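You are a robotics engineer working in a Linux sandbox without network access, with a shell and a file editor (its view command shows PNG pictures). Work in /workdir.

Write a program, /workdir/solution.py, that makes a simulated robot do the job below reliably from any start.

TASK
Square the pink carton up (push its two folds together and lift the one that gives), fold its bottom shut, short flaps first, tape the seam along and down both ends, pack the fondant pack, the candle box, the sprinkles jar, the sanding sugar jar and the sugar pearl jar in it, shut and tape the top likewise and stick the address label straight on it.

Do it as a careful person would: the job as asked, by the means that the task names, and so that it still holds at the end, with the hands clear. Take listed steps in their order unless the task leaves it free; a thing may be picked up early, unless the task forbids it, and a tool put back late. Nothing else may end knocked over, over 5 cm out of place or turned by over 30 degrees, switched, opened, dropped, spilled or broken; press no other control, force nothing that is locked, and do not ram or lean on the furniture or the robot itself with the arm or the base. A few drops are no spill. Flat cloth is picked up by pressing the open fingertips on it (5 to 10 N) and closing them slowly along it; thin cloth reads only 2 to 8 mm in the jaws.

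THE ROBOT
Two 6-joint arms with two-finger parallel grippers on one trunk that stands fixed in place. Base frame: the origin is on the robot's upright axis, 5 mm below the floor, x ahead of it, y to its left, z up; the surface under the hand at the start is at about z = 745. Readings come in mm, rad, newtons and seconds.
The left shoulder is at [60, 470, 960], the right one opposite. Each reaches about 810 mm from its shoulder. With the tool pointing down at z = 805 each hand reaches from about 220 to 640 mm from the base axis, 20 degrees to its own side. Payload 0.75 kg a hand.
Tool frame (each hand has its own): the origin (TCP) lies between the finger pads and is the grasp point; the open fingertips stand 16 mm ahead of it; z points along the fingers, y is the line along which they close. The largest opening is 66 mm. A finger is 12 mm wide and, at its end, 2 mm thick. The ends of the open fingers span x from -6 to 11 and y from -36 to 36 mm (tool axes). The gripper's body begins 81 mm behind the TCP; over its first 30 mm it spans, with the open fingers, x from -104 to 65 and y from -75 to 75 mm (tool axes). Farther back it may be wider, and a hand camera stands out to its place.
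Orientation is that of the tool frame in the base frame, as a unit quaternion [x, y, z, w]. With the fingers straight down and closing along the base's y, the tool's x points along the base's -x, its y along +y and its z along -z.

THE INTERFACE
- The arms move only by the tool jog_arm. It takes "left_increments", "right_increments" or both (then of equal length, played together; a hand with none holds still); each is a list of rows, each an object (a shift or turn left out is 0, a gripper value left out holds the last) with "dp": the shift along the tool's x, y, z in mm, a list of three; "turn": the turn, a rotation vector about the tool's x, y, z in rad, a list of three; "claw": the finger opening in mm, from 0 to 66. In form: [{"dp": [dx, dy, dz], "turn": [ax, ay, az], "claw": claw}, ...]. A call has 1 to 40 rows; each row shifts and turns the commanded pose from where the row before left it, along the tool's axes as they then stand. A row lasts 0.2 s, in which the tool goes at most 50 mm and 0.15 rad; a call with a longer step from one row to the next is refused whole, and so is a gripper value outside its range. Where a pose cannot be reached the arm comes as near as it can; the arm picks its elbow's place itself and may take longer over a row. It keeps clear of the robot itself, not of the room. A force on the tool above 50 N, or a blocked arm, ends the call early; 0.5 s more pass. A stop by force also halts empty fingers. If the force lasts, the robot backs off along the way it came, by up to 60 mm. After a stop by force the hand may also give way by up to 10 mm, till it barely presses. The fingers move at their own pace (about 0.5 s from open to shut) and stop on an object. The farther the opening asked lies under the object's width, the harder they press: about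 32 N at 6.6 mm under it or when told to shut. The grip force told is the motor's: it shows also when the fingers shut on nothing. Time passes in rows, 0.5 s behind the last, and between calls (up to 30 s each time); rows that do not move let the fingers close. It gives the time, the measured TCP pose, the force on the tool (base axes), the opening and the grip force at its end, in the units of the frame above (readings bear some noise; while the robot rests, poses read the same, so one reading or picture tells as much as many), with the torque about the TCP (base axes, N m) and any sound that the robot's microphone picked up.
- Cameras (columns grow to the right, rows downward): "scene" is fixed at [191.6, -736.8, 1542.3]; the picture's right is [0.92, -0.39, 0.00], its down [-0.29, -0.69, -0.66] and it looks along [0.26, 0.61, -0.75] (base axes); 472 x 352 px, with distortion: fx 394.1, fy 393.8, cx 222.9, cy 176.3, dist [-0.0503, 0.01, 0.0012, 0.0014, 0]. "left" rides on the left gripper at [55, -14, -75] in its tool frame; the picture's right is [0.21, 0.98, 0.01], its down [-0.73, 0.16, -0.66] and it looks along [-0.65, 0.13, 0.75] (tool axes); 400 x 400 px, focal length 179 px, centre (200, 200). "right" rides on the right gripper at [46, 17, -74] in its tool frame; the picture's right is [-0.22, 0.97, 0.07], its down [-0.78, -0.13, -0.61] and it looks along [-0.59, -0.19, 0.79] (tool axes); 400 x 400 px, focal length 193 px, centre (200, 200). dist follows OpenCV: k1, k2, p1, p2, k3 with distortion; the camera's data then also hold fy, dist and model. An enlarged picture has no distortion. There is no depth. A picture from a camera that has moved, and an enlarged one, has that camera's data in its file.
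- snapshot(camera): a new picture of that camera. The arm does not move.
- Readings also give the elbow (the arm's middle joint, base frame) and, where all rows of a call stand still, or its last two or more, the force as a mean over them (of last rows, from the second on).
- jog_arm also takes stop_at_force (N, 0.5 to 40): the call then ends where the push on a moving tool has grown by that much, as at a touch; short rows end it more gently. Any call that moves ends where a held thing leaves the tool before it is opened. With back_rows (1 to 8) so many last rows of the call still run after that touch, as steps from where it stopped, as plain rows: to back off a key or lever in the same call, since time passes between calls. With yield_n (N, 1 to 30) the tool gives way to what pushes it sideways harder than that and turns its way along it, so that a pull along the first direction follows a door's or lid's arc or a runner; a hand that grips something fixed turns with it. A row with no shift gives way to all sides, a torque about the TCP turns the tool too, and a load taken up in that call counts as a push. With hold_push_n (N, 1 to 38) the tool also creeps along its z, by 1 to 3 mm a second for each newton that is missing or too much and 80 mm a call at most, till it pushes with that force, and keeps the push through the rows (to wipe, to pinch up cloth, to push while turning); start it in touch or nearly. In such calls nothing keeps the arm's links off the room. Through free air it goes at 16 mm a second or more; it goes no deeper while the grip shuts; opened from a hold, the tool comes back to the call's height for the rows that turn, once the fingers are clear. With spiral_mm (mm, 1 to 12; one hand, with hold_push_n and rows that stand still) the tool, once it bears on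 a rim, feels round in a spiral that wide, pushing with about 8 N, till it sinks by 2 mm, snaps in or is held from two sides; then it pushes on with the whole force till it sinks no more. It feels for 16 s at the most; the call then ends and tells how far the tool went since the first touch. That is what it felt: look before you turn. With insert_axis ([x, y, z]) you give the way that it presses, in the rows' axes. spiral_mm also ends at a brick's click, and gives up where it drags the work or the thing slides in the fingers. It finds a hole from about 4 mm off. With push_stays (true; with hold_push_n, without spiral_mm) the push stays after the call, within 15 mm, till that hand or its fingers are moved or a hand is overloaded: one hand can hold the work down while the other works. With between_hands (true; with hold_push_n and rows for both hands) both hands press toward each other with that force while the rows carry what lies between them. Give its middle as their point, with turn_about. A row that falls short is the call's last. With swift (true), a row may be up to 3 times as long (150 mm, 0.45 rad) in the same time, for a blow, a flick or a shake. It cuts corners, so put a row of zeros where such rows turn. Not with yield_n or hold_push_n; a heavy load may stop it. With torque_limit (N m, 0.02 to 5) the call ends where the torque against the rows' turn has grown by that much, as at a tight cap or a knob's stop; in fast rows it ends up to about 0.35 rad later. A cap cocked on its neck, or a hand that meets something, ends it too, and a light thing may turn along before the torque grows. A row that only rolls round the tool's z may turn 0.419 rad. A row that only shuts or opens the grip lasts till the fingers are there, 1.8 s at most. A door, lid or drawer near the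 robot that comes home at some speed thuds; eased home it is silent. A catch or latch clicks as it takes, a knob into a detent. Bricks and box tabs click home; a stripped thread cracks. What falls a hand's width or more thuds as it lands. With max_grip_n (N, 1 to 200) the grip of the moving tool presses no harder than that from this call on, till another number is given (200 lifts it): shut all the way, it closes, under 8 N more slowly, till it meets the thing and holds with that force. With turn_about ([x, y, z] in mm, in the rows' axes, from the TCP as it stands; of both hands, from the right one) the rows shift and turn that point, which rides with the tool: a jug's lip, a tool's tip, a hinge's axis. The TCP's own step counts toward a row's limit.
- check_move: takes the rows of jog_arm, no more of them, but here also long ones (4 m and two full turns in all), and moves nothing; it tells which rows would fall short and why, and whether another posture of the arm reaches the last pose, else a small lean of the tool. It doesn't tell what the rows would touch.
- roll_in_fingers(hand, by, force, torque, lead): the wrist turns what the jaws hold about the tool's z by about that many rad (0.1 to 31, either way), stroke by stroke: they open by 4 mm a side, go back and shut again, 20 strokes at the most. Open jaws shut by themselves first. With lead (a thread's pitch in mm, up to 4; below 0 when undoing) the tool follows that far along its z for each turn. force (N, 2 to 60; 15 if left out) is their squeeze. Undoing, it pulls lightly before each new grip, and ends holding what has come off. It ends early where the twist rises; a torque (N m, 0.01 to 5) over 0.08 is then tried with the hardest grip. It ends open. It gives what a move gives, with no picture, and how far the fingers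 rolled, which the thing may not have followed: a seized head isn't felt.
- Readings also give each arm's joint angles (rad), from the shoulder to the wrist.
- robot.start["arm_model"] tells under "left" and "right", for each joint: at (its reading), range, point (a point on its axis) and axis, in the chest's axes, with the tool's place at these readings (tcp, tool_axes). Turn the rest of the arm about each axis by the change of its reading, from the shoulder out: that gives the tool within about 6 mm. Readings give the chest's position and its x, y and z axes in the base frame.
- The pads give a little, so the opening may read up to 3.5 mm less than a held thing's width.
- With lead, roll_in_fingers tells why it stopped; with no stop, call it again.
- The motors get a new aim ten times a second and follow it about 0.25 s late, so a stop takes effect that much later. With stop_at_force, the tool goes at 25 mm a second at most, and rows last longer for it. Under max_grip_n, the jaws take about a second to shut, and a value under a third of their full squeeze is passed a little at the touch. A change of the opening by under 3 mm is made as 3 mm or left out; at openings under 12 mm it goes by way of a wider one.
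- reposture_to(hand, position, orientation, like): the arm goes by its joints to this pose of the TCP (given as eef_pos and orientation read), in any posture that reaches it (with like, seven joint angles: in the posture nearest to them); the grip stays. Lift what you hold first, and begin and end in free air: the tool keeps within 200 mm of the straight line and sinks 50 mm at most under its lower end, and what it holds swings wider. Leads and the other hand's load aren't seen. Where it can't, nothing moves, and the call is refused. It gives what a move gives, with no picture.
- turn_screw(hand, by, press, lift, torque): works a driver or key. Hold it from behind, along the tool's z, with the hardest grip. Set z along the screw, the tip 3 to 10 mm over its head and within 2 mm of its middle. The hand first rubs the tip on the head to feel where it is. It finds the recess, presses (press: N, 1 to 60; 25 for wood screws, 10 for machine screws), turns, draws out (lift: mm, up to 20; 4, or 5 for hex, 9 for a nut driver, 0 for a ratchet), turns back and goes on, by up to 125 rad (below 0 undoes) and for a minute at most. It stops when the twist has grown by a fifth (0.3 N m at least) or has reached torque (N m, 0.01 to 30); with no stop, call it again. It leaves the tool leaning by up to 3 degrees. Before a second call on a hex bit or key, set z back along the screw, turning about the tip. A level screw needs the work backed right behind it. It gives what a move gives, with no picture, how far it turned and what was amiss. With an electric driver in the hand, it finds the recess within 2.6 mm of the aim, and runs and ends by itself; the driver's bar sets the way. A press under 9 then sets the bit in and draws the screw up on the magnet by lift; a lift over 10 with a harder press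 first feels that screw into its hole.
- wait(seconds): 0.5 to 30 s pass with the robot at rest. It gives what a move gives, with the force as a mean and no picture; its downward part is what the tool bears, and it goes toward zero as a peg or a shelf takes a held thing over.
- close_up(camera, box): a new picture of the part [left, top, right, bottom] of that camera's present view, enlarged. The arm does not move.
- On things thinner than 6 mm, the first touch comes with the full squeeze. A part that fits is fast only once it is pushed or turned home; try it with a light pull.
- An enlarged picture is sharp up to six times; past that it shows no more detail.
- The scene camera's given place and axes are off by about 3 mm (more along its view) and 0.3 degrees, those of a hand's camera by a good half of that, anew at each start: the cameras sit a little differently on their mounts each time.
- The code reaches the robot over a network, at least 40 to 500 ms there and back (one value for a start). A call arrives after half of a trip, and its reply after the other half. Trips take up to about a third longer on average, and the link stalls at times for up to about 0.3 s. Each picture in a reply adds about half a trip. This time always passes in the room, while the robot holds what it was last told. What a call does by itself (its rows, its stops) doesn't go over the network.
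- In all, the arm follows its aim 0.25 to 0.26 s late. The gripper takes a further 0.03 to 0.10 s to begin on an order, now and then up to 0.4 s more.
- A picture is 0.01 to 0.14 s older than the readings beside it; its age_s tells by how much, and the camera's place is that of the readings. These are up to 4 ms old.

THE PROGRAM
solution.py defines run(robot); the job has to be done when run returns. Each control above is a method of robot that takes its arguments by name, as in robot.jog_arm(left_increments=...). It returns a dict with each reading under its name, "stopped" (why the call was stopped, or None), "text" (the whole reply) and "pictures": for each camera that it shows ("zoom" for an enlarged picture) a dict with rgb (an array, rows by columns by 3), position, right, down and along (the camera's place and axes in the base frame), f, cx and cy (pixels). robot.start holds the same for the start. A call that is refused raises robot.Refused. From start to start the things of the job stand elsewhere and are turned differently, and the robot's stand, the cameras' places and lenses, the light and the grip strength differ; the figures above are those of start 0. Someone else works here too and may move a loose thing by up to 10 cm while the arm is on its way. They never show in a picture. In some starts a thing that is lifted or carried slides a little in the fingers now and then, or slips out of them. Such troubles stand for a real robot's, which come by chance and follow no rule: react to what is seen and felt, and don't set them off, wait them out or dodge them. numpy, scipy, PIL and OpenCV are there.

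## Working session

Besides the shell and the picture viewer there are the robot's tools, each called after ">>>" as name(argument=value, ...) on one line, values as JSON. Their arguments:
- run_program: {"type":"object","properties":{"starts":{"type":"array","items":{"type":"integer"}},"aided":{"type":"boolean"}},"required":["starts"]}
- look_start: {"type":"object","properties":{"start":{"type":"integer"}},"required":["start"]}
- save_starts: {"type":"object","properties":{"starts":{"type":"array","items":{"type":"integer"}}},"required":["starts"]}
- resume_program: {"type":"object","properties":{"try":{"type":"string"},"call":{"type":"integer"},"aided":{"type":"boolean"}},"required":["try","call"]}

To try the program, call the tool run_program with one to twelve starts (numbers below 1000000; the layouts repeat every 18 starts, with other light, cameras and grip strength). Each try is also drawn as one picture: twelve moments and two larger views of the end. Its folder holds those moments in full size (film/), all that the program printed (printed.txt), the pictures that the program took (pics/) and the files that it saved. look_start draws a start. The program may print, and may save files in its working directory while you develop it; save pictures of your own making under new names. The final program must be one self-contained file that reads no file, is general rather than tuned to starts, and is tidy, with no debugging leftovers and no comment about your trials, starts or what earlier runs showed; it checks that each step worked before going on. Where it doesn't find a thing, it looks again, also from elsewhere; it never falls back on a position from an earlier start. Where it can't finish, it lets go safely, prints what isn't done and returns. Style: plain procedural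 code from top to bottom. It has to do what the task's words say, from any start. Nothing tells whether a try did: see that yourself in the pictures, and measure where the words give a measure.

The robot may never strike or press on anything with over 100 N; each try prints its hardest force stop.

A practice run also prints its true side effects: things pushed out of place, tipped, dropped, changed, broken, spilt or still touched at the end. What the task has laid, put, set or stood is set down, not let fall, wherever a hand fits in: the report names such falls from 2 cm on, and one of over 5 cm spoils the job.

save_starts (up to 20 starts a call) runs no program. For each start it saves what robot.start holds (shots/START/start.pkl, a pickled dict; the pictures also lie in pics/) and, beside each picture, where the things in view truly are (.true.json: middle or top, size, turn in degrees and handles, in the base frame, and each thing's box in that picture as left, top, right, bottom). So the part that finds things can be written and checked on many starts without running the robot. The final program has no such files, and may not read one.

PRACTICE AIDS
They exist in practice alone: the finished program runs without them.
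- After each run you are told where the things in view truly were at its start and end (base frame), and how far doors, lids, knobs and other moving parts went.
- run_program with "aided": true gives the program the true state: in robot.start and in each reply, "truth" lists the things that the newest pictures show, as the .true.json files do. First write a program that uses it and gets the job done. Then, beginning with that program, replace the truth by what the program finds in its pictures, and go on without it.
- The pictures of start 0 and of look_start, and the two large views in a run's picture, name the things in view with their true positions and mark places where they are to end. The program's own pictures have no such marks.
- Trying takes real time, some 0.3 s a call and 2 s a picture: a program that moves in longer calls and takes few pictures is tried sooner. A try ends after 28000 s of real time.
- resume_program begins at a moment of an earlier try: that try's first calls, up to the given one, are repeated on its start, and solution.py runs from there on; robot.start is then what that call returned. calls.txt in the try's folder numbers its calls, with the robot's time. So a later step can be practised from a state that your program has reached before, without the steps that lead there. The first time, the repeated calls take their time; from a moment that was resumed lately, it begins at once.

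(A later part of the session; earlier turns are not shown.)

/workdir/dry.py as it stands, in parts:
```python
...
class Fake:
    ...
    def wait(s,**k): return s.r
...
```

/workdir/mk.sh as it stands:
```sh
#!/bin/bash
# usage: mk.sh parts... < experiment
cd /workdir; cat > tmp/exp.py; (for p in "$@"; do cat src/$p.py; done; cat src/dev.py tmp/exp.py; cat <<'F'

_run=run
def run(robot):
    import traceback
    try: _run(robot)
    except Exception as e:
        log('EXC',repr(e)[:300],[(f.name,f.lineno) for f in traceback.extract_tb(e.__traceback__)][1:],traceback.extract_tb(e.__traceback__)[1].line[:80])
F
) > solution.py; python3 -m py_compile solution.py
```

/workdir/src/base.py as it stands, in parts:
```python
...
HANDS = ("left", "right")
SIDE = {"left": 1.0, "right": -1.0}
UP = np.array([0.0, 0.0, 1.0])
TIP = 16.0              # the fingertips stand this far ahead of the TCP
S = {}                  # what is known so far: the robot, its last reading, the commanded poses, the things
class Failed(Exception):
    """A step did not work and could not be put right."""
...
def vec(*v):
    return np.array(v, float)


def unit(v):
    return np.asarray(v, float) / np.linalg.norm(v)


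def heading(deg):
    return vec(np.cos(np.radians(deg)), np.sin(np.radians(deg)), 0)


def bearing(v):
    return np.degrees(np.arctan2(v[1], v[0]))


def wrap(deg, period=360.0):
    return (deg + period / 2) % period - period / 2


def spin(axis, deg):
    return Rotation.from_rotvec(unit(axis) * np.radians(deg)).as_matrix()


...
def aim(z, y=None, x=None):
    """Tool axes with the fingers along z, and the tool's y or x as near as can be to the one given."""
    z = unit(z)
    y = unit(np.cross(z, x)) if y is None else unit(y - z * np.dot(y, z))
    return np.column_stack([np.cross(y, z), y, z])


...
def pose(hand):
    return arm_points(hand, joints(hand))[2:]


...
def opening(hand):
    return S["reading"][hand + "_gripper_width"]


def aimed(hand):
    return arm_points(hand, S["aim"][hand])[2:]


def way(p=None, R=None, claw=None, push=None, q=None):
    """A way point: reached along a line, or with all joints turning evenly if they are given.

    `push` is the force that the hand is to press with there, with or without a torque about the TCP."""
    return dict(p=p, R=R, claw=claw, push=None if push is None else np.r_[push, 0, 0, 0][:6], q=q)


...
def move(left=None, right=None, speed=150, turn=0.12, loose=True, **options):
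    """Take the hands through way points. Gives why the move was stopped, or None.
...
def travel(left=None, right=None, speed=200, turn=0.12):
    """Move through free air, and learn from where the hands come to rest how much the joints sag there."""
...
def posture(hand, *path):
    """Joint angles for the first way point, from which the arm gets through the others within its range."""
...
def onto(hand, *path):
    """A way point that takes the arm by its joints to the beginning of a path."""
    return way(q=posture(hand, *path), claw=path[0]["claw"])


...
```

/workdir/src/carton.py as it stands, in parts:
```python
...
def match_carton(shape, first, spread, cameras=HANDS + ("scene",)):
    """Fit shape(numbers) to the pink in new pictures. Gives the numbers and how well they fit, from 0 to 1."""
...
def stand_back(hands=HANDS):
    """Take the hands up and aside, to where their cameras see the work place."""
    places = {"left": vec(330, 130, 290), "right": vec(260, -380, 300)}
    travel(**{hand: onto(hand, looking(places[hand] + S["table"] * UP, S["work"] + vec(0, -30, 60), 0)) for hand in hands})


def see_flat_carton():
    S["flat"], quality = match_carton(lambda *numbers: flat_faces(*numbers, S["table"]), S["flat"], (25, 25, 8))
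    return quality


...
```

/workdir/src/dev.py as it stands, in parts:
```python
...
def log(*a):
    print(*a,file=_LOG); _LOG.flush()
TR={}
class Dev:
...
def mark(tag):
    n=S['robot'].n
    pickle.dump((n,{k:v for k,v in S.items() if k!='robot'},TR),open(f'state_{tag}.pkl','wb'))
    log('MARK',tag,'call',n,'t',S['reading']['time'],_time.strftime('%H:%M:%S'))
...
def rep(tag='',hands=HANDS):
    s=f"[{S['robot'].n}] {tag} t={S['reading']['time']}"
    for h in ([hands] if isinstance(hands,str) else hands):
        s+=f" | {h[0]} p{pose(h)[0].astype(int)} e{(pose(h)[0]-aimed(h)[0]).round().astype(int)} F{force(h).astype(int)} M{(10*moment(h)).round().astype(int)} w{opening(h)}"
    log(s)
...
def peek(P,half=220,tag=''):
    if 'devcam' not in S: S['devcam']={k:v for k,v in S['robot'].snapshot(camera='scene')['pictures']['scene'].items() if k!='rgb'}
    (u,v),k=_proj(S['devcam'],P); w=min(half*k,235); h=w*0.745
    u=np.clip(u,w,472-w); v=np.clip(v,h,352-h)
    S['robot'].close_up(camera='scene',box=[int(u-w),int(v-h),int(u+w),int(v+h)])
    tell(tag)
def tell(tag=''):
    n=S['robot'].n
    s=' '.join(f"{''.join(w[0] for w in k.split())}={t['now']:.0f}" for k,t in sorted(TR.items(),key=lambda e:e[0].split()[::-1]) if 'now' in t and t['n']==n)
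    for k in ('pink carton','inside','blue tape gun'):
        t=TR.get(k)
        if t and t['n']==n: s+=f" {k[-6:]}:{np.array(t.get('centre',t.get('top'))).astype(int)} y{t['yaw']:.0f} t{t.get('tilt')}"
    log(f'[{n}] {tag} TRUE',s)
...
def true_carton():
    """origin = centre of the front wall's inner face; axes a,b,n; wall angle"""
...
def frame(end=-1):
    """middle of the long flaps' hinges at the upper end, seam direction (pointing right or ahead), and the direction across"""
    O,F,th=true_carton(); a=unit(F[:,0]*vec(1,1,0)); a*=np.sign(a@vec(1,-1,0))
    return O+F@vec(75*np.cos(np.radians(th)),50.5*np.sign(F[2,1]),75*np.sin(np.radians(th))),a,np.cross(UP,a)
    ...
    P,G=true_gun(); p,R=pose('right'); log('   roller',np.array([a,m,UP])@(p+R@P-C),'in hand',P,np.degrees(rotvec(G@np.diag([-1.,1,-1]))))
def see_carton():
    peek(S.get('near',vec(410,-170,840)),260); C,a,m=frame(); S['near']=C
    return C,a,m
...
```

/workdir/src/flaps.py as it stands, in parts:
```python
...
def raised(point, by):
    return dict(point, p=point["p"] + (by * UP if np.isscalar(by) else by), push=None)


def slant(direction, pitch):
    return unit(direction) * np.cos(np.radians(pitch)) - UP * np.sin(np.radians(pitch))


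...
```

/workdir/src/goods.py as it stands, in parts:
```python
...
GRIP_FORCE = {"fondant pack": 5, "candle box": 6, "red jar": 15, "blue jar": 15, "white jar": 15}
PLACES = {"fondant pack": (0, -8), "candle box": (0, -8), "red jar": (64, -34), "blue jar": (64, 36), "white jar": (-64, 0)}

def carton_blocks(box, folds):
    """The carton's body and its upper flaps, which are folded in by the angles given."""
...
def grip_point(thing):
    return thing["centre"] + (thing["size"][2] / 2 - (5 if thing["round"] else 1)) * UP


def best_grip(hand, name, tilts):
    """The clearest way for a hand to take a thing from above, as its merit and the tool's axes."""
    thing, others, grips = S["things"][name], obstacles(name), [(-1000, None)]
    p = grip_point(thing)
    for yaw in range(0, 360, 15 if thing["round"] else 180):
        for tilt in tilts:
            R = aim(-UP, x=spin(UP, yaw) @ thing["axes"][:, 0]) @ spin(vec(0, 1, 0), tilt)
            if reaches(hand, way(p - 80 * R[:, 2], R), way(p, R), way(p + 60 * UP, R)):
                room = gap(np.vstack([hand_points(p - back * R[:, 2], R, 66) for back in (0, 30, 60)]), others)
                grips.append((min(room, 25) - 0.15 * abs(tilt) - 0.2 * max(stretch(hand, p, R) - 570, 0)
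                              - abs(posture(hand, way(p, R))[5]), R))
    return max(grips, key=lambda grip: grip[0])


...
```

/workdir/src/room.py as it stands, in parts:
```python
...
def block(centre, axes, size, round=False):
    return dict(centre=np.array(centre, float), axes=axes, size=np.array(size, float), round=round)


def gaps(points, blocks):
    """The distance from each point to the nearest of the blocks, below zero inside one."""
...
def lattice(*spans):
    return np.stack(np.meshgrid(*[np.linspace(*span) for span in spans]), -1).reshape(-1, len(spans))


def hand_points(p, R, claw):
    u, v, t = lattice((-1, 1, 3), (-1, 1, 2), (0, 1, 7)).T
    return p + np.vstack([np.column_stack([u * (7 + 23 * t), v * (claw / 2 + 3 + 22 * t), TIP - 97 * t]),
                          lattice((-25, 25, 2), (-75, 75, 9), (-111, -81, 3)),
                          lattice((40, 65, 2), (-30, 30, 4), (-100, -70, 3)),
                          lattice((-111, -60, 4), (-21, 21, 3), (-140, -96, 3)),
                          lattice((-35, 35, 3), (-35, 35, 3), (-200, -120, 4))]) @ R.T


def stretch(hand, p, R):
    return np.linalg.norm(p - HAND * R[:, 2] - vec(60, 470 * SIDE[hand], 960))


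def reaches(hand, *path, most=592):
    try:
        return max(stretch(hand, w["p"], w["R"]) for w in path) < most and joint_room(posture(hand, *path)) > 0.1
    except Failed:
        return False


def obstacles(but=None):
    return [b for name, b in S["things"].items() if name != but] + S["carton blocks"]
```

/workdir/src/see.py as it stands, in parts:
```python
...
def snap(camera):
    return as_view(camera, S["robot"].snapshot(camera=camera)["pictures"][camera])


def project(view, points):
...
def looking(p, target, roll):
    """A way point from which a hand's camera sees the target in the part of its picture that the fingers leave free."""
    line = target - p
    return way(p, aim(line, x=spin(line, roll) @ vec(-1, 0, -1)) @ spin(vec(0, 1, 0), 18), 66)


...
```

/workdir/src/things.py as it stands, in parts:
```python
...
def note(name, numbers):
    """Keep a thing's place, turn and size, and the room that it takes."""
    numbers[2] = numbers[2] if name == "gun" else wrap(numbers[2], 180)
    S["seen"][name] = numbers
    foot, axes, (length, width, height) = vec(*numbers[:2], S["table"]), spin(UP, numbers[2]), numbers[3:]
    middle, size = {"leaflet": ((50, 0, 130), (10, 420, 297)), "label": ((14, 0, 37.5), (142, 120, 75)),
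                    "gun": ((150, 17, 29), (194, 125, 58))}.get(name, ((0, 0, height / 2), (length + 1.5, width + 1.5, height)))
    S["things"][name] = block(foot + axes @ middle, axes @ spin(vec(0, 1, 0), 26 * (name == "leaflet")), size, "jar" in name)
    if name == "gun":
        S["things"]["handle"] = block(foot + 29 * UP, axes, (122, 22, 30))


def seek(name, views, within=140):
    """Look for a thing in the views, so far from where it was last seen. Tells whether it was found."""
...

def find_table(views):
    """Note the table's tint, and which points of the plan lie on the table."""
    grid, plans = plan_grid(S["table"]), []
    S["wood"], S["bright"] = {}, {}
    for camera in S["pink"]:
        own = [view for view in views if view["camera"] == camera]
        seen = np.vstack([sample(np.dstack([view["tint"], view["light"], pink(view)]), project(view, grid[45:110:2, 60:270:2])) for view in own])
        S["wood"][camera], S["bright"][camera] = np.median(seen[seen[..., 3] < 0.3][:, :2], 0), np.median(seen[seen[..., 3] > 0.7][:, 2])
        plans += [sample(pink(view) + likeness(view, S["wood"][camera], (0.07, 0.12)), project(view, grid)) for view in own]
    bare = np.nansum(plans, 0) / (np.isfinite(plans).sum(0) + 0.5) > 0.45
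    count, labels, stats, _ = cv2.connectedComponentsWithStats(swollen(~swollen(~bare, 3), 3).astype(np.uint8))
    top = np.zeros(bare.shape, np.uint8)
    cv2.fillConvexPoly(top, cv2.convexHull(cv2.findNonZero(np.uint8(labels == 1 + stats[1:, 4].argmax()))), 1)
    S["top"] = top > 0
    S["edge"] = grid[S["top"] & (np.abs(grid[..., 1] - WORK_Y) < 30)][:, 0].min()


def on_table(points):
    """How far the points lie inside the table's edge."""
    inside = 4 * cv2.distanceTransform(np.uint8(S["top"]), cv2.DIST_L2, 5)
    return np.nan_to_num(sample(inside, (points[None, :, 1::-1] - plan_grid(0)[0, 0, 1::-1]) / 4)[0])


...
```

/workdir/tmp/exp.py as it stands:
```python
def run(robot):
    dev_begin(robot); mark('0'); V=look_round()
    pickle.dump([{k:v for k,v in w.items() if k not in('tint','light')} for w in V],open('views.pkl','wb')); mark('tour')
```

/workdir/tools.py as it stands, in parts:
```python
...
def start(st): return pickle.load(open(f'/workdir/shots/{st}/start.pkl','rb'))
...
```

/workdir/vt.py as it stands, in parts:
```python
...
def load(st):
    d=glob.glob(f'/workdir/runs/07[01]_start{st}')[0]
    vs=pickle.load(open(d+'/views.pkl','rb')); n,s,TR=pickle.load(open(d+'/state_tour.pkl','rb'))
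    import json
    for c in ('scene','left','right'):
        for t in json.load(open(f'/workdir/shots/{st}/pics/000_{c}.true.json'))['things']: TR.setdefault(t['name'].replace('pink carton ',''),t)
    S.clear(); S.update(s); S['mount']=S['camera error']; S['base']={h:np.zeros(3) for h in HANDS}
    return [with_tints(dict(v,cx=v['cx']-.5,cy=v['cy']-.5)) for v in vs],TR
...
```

```bash
cd /workdir && python3 - <<'E'
s=open('src/goods.py').read()
s=s[:s.index('def best_grip')]+'''def best_grip(hand, thing, others, tilts):
    """The clearest way for a hand to take a thing from above, as its merit and the tool's axes."""
    p, grips = grip_point(thing), [(-1000, None)]
    for yaw in range(0, 360, 15 if thing["round"] else 180):
        for tilt in tilts:
            R = aim(-UP, x=spin(UP, yaw) @ thing["axes"][:, 0]) @ spin(vec(0, 1, 0), tilt)
            if reaches(hand, way(p - 80 * R[:, 2], R), way(p, R), way(p + 60 * UP, R)):
                room = gaps(np.vstack([hand_points(p - back * R[:, 2], R, 66) for back in (0, 30, 60)]), others).min()
                grips.append((min(room, 25) - 0.15 * abs(tilt) - 0.2 * max(stretch(hand, p, R) - 570, 0)
                              - abs(posture(hand, way(p, R))[5]), R))
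    return max(grips, key=lambda grip: grip[0])


def aloft(hand, p, R, height):
    """A way point above p, drawn in toward the shoulder as far as the arm needs."""
    p, inward = vec(p[0], p[1], max(p[2], S["table"] + height)), unit(vec(60 - p[0], 470 * SIDE[hand] - p[1], 0))
    while stretch(hand, p, R) > 585:
        p = p + 5 * inward
    return way(p, R)


def holds(hand, thing):
    return abs(opening(hand) - thing["size"][1]) < 11


def pick(hand, name, tilts):
    """Look at a thing from close above, take it and lift it. Gives the tool's axes, or None if that did not work."""
    thing = S["things"][name]
    p, R = grip_point(thing), best_grip(hand, thing, obstacles(name), tilts)[1]
    if R is None:
        raise Failed(f"the {name} is out of reach")
    over = way(p - 80 * R[:, 2], R, 66)
    travel(**{hand: [aloft(hand, *aimed(hand), 210), onto(hand, dict(aloft(hand, over["p"], R, 210), claw=66), over), over]})
    look_for(name, hand)
    turned = wrap(bearing(S["things"][name]["axes"][:, 0]) - bearing(thing["axes"][:, 0]), 180)
    thing, R = S["things"][name], spin(UP, turned) @ R
    if np.linalg.norm(grip_point(thing) - p) > 12 or abs(turned) > 10:
        return None
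    p = grip_point(thing)
    travel(**{hand: way(p - 40 * R[:, 2], R)})
    move(**{hand: [way(p), way()]}, speed=90)
    move(**{hand: [way(claw=0)] + [way()] * 4}, max_grip_n=GRIP_FORCE[name])
    rep('grip ' + name, hand)
    if holds(hand, thing):
        move(**{hand: way(p + 50 * UP)}, speed=120)
    if holds(hand, thing):
        return R
    let_go(hand, 66)
    return None


def let_go(hand, claw):
    p, R = aimed(hand)
    move(**{hand: [way(claw=claw), way(), way(p - 50 * R[:, 2]), aloft(hand, p - 50 * R[:, 2], R, 210)]}, speed=120, max_grip_n=200)


def put(hand, name, p, R, height):
    """Carry a thing to p and set it down. Tells whether it was still in the fingers there."""
    above = way(p + 50 * UP, R)
    travel(**{hand: [aloft(hand, *aimed(hand), height), onto(hand, aloft(hand, p, R, height), above), above]})
    arrived = holds(hand, S["things"][name])
    if arrived:
        move(**{hand: [way(p), way()]}, speed=60)
    rep('put', hand)
    let_go(hand, min(S["things"][name]["size"][1] + 10, 66))
    return arrived


def shift(name, spots, merits, across=False):
    """Take a thing to the best of the spots on the table; with `across`, a box is laid across the robot's front."""
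    grips = {hand: best_grip(hand, S["things"][name], obstacles(name), TILTS)[0] for hand in HANDS}
    hand = "left" if grips["left"] > min(grips["right"], 0) else "right"
    R = pick(hand, name, TILTS)
    if R is not None:
        thing, others, ways = S["things"][name], obstacles(name), []
        body = lattice((-0.5, 0.5, 4), (-0.5, 0.5, 3), (0, 0.5, 2)) * thing["size"] @ thing["axes"].T
        for spot, merit in zip([thing["centre"], *spots], [-500, *merits]):
            centre = vec(spot[0], spot[1], thing["centre"][2])
            p = grip_point(dict(thing, centre=centre))
            for yaw in range(0, 360, 180 if across and not thing["round"] else 30):
                turned = yaw + WORK_YAW + 90 - bearing(thing["axes"][:, 0])
                Q = spin(UP, turned)
                if reaches(hand, way(p - 50 * Q @ R[:, 2], Q @ R), way(p + 50 * UP, Q @ R), way(p, Q @ R)):
                    room = gaps(np.vstack([centre + body @ Q.T] + [hand_points(p + up * UP, Q @ R, 60) for up in (0, 40)]), others).min()
                    ways.append((min(room, 25) + merit - abs(posture(hand, way(p, Q @ R))[5]), p, turned))
        merit, p, turned = max(ways, key=lambda w: w[0], default=(0, grip_point(thing), 0))
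        log('shift', name, hand, round(merit), p)
        if put(hand, name, p + UP, spin(UP, turned) @ R, thing["size"][2] + 95):
            note(name, np.r_[p[:2], S["seen"][name][2] + turned * (not thing["round"]), S["seen"][name][3:]])
        look_for(name, hand)
    stand_back([hand])


def clear(zones, but=None):
    """Take the goods that stand in the zones to the side."""
    for _ in range(10):
        near = {name: gaps(footprint(S["things"][name]), zones).min() for name in GRIP_FORCE if name in S["things"] and name != but}
        names = [name for name in near if near[name] < 0]
        if not names:
            return
        name = max(names, key=lambda name: max(best_grip(hand, S["things"][name], obstacles(name), TILTS)[0] for hand in HANDS))
        spots = lattice((200, 640, 19), (0, 440, 19), (S["table"] + 20, 0, 1))
        half = S["things"][name]["size"][0] / 2
        spots = spots[(on_table(spots) > half + 10) & (gaps(spots, zones + obstacles(name)) > half + 8)]
        shift(name, spots, 0.2 * np.minimum(gaps(spots, zones + [handover_zone()]), 70) - 0.02 * np.linalg.norm(spots - S["things"][name]["centre"], axis=1))
    raise Failed("no room could be made for the carton")


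def handover_zone():
    """Where the left hand sets the goods down for the right one."""
    return block(S["work"] + spin(UP, WORK_YAW) @ vec(-160, 180, 0), spin(UP, WORK_YAW), (100, 90, 200))


def pack():
    floor = 8
    for name in GRIP_FORCE:
        for _ in range(8):
            box = C, a, m = see_carton()
            S["carton blocks"] = carton_blocks(box, dict(zip(FLAPS, S["standing"][4:])))
            if best_grip("right", S["things"][name], obstacles(name), (0,))[0] < 6:
                clear([handover_zone()], name)
                spots = S["work"] + lattice((-185, -140, 4), (165, 195, 3)) @ np.array([a, m])
                spots = spots[on_table(spots) > 28]
                shift(name, spots, -0.5 * np.maximum(np.hypot(spots[:, 0] - 60, spots[:, 1] + 470) - 570, 0), True)
            elif pick("right", name, (0,)) is not None:
                thing = S["things"][name]
                p = C + PLACES[name][0] * a + PLACES[name][1] * m
                p[2] = grip_point(thing)[2] + (8 if thing["round"] else floor)
                if put("right", name, p, aim(-UP, x=-m), thing["size"][2] + 180):
                    break
                look_for(name, "right")
        else:
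            raise Failed(f"the {name} could not be packed")
        floor += S["things"].pop(name)["size"][2]
        mark(name.split()[0])
'''
s=s.replace('PLACES =','TILTS = (0, -20, 20, -35, 35, -45, 45)\nPLACES =')
open('src/goods.py','w').write(s)
s=open('src/room.py').read()
s=s.replace('def hand_points','''def footprint(thing):
    ring = np.array([heading(deg) for deg in range(0, 360, 15)])
    return thing["centre"] + (ring / (1 if thing["round"] else np.abs(ring).max(1)[:, None]) * thing["size"] / 2) @ thing["axes"].T


def hand_points''')
s=s.replace('vec(60, 470 * SIDE[hand], 960))','vec(60, 470 * SIDE[hand], 960) - S["base"][hand])')
open('src/room.py','w').write(s)
s=open('src/things.py').read()
s=s.replace('''    S["seen"][name] = numbers
''','''    numbers[4] = numbers[3] if "jar" in name else numbers[4]
    S["seen"][name] = numbers
''')
s=s.replace('''def find_table''','''def look_for(name, hand):
    """Find a thing anew from where the hand is, or else from elsewhere."""
    views, back = [snap(hand), snap("scene")], way(q=S["aim"][hand])
    if not seek(name, views):
        for x, y in ((300, 330), (420, 200), (300, 100)):
            place = vec(x, SIDE[hand] * y - 150 * (hand == "right"), S["table"])
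            travel(**{hand: [aloft(hand, *aimed(hand), 250), onto(hand, looking(place + 330 * UP, place + (100, 0, 0), 0))]})
            views.append(snap(hand))
        if not seek(name, views[2:] + [snap("scene")], 2000):
            raise Failed(f"the {name} is not to be seen")


def find_table''').replace('views, back = [snap(hand), snap("scene")], way(q=S["aim"][hand])','views = [snap(hand), snap("scene")]')
open('src/things.py','w').write(s)
E
cat > src/open.py <<'E'


# ---------------------------------------------------------------- squaring the carton up

def flat_block(x, y, yaw, margin):
    return block((x, y, S["table"]), spin(UP, yaw), (370 + 2 * margin, 251 + 2 * margin, 200))


def at_left_fold(flat, s, z, pitch=50, ahead=0, down=0):
    """The left fingertips at s along the carton, counted from the middle of its lower long wall."""
    a = heading(flat[2])
    R = aim(slant(a, pitch), x=np.cross(a, UP))
    return way(vec(*flat[:2], S["table"] + z) + (s - 75) * a - TIP * R[:, 2], R, 0, ahead * a - down * UP)


def at_right_fold(flat, s, z, pitch=81, back=0, down=0, finger=-1):
    """The right hand's leading fingertip at s along the carton; `finger` tells which fingertip bears the push."""
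    a = heading(flat[2])
    R, push = aim(slant(-a, pitch), x=np.cross(a, UP)), -back * a - down * UP
    return way(vec(*flat[:2], S["table"] + z) + (s - 75) * a - R @ vec(0, -34, TIP), R, 66,
               np.r_[push, np.cross(R @ vec(0, finger * 0.034, 0.016), push)])


def fold_zones(flat):
    """The room that the hands need at the two folds."""
    Q, middle = spin(UP, flat[2]), vec(*flat[:2], S["table"])
    return [block(middle + Q @ vec(-260, 0, 50), Q, (170, 76, 100)), block(middle + Q @ vec(-290, 70, 120), Q, (90, 110, 100)),
            block(middle + Q @ vec(240, 0, 50), Q, (110, 56, 100))]


def slide_path(goal, bulge):
    change = np.r_[goal[:2] - S["flat"][:2], wrap(goal[2] - S["flat"][2])]
    return [S["flat"] + t * change + np.sin(np.pi * t) * np.r_[bulge, 0] for t in np.linspace(0, 1, 9)]


def best_slide(goals):
    """Of the places for the flat carton the one with most room, and the way to it."""
    fixed = np.vstack([footprint(S["things"][name]) for name in ("gun", "handle", "label")])
    fixed = np.vstack([fixed * (1, 1, 0) + (S["table"] + z) * UP for z in (30, 75)])
    goods, ways = [footprint(S["things"][name]) for name in GRIP_FORCE], []
    for goal in goals:
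        if reaches("left", at_left_fold(goal, -128, 100), at_left_fold(goal, -100, 0)):
            for bulge in vec((0, 0), (0, -50), (-50, 0), (50, 0), (0, 50), (-40, -40), (0, -100)):
                path = slide_path(goal, bulge)
                zones = [flat_block(*place, 0) for place in path[2:]] + fold_zones(goal)
                room = min(gaps(fixed, zones).min(), gaps(np.vstack([footprint(zone) for zone in zones[:7]]), [S["things"]["leaflet"]]).min())
                merit = (4 * min(room, 15) - 10 * sum(gaps(ring, zones).min() < 5 for ring in goods) - 0.05 * np.linalg.norm(bulge)
                         - np.abs(goal - (S["work"][0] + 10, -270, -85)) @ (0.2, 0.05, 0.3))
                ways.append((merit, room, path))
    log('slide', *[np.round(v) for v in max(ways, key=lambda w: w[0])[:2]], np.array(max(ways, key=lambda w: w[0])[2][::4]).round().tolist())
    return max(ways, key=lambda w: w[0])[2]


def slide(path):
    """Draw the flat carton along a path, with the right hand's open fingertips pressed on it."""
    def on_carton(x, y, yaw, press):
        lean = np.clip((np.hypot(x - 60, y + 470) - 500) / 400, 0, 0.27)
        R = aim(-UP, x=heading(yaw - 90)) @ spin(vec(0, 1, 0), -np.degrees(lean))
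        return way(vec(x, y, S["table"] + 9) + 15 * heading(yaw) - TIP * R[:, 2], R, 66, -press * UP)

    ways = [on_carton(*place, 12) for place in path]
    travel(right=[onto("right", raised(ways[0], 110), *ways), raised(ways[0], 20)])
    move(right=[raised(ways[0], 0), ways[0]], speed=50)
    rep('press', 'right')
    move(right=ways + [ways[-1], raised(ways[-1], 0), raised(ways[-1], 110)], speed=70, turn=0.06)
    stand_back(["right"])


def lay_out():
    """Slide the flat carton to where both hands reach its folds, and take the goods out of the way."""
    goal = best_slide(lattice((S["work"][0] - 30, S["work"][0] + 30, 4), (-320, -160, 9), (-105, -65, 5)))[-1]
    stand = [block(S["work"] + 30 * heading(WORK_YAW), spin(UP, WORK_YAW), (440, 230, 200)), block(S["work"], np.eye(3), (290, 290, 200), True)]
    for _ in range(5):
        path = best_slide([goal])
        clear([flat_block(*place, 3) for place in path[2:]] + fold_zones(goal) + stand)
        before = S["flat"]
        if see_flat_carton() < 0.4:
            raise Failed("the flat carton is not to be seen")
        if np.linalg.norm(S["flat"][:2] - goal[:2]) < 10 and abs(wrap(S["flat"][2] - goal[2])) < 4:
            return
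        if np.linalg.norm(S["flat"] - before) < 15:
            slide([place + (S["flat"] - before) * (1 - k / 8) for k, place in enumerate(path)])
            see_flat_carton()
    raise Failed("the flat carton could not be slid into reach")


def square_up():
    """Push the two folds together, lift the one that gives, and bend it well over so that it stays square."""
    flat = S["flat"]

    def fold(angle, push=0, pitch=81, down=0, s=0, z=0):
        c, h = 150 * heading(angle)[:2]
        line = push * unit((220 + c, h))
        return at_right_fold(flat, 110 + c + s, h + z - 1, pitch, line[0], line[1] + down, 1 if down else -1)

    def stop(pitch, push=7):
        return at_left_fold(flat, -110, 1, pitch, push, 3)

    travel(left=[onto("left", at_left_fold(flat, -130, 120)), at_left_fold(flat, -130, 20)],
           right=[onto("right", at_right_fold(flat, 275, 120)), at_right_fold(flat, 275, 20)])
    move(left=[at_left_fold(flat, -118, 12), at_left_fold(flat, -116, 1, 50, 0, 2), at_left_fold(flat, -116, 1, 50, 2, 2)],
         right=[at_right_fold(flat, 275, 10), at_right_fold(flat, 275, 4), at_right_fold(flat, 254, 4, 81, 2)], speed=30)
    rep('at'); mark('at')
    for push in (5, 9, 12, 15, 18):
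        move(left=[at_left_fold(flat, -116, 1, 50, min(push, 9), 3)] * 3, right=[at_right_fold(flat, 253, 24, 81, push)] * 3, speed=30)
        p, R = pose("right")
        height = (p + R @ vec(0, -34, TIP))[2] - S["table"]
        rep(f'push {push} h {height:.0f}'); peek(vec(*flat[:2], 780), 240)
        if height > 16 and push > 5:
            break
    move(left=[stop(50, 9)] + [stop(pitch) for pitch in (49, 48, 47, 45, 42, 41)],
         right=[fold(10, 12)] + [fold(angle, 7) for angle in (25, 40, 55, 70, 85, 100)], speed=50)
    rep('100'); peek(vec(*flat[:2], 800), 240)
    move(right=fold(100, 3, 90, 18, 0, -3), speed=60)
    move(left=[at_left_fold(flat, -112, 3, 41), at_left_fold(flat, -135, 25, 43), at_left_fold(flat, -175, 110, 45), at_left_fold(flat, -260, 170, 45)], speed=80)
    move(right=[fold(angle, 0, 90, 14, angle - 100, -3) for angle in (110, 120, 133, 133)], speed=40)
    rep('135'); peek(vec(*flat[:2], 800), 240)
    S["robot"].wait(seconds=2)
    move(right=[fold(angle, 0, 90, 0, 33) for angle in (133, 120, 105, 90)] + [fold(90, 0, 90, 0, 55, 50)], speed=50)
    stand_back()
    return see_lying_carton(np.r_[vec(*flat[:2]) - 40 * heading(flat[2])[:2], flat[2]])


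def see_lying_carton(place):
    S["lying"], quality = match_carton(lying_faces, np.r_[place[:3], 90], (25, 25, 8, 15))
    return quality > 0.55 and abs(S["lying"][3] - 90) < 12


def stand_on_end():
    """Take the squared carton by the upper one of its near flaps and tip it up onto its far ones."""
    x, y, yaw, corner = S["lying"]
    a, b = heading(yaw), heading(yaw + 90)
    edge, grip = vec(x, y, S["table"] + 3) + 125.5 * b, 151.5 * UP + (150 * heading(corner)[0] - 20) * a - 242.5 * b
    draw = np.clip((edge + 76 * b - S["work"])[0] / b[0], 150, 260) / 90
    ways = [way(edge + spin(a, -t) @ grip - draw * t * b + 0.08 * min(t, 70, 4 * (90 - t)) * UP, spin(a, -max(t, 28)) @ aim(b, x=a)) for t in range(0, 91, 10)]
    before = way(ways[0]["p"] - 50 * ways[0]["R"][:, 2], ways[0]["R"], 50)
    travel(right=[onto("right", raised(before, 60), before, *ways), before])
    move(right=[ways[0], way(claw=0), way()], speed=60)
    rep('pinch', 'right')
    move(right=ways + [way()], speed=80)
    rep('tipped', 'right'); peek(S["work"] + 90 * UP, 260)
    move(right=[way(claw=40), way(), raised(ways[-1], 70)], speed=80)
    stand_back(["right"])
    S["height"], S["standing"] = 175.5, np.r_[(edge + (76 - 90 * draw) * b)[:2], yaw, 90, 0, 0, 0, 0]
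E
cat >> src/dev.py <<'E'
def gauge():
    """shift from the true frame to the program's, by the flat carton"""
    O,F,th=true_carton(); S['gauge']=vec(*S['flat'][:2],S['table']+3)-O-75*F[:,0]; log('gauge',S['gauge'])
TN={'fondant pack':'fondant pack','candle box':'candle box','red jar':'sprinkles jar','blue jar':'sanding sugar jar','white jar':'sugar pearl jar','label':'address label','gun':'blue tape gun'}
def seen_log(k,n,score,doubt,agree):
    if 'gauge' not in S or TN.get(k) not in TR: return
    t=TR[TN[k]]; c=vec(*(t['handles'][0] if k=='gun' else t['centre']))+S['gauge']
    log(f"[{S['robot'].n}] seen {k}",n[:3].round(),'err',np.r_[n[:2]-c[:2],0 if 'jar' in k else wrap(n[2]-t['yaw']-90*(k=='label'),180)],f'sc {score:.2f}',doubt[:2],agree)
def carton_log(shape,n,views,inside,around,agree):
    e=''
    try:
        O,F,th=true_carton(); c={'lying_faces':O,'standing_faces':frame()[0]}.get(shape.__name__,O+75*F[:,0])+S['gauge']
        e=np.r_[n[:2]-c[:2],wrap(n[2]-bearing(F[:,0]),180)],round(th)
    except Exception as x: pass
    log(f"[{S['robot'].n}] carton",n.round(),'err',*e,f'in {inside:.2f} out {around:.2f}',agree); tell() if len(n)>4 else 0
    ims=[]
    for v in views:
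        im=v['rgb'].copy()
        for ring in project(v,shape(*n)): cv2.polylines(im,[ring.round().astype(np.int32)],True,(0,255,0),1)
        ims.append(cv2.resize(im,(400,400)))
    cv2.imwrite(f"c{S['robot'].n:04d}.png",np.hstack(ims)[:,:,::-1])
def dev_from(robot,run,tag):
    """resume whichever try of the run(s) matches robot.start"""
    import glob
    best=[]
    for f in glob.glob(f'/workdir/runs/{run}*/state_{tag}.pkl'): best.append(pickle.load(open(f,'rb')))
    def far(b):
        if 'left_eef_pos' in robot.start: return sum(np.abs(np.subtract(b[1]['reading'][h+'_eef_pos'],robot.start[h+'_eef_pos'])).sum() for h in HANDS)
        return 0
    if 'left_eef_pos' not in robot.start and len(best)>1: robot.start=robot.wait(seconds=.5); k=1
    else: k=0
    n,st,tr=min(best,key=far); TR.update(tr); S.update(st); S['robot']=Dev(robot,n+k)
    if 'left_eef_pos' in robot.start: S['reading']=robot.start
E
python3 - <<'E'
s=open('/workdir/src/dev.py').read()
i=s.index('def see_carton'); j=s.index('def gauge')
open('/workdir/src/dev.py','w').write(s[:i]+s[j:])
E
cat > all.sh <<'E'
#!/bin/bash
/workdir/mk.sh base room see survey things carton goods flaps open tape $(ls /workdir/src | grep -E '^(flip|label)\.py' | sed 's/.py//')
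E
chmod +x all.sh
```

```text
(no output)
```

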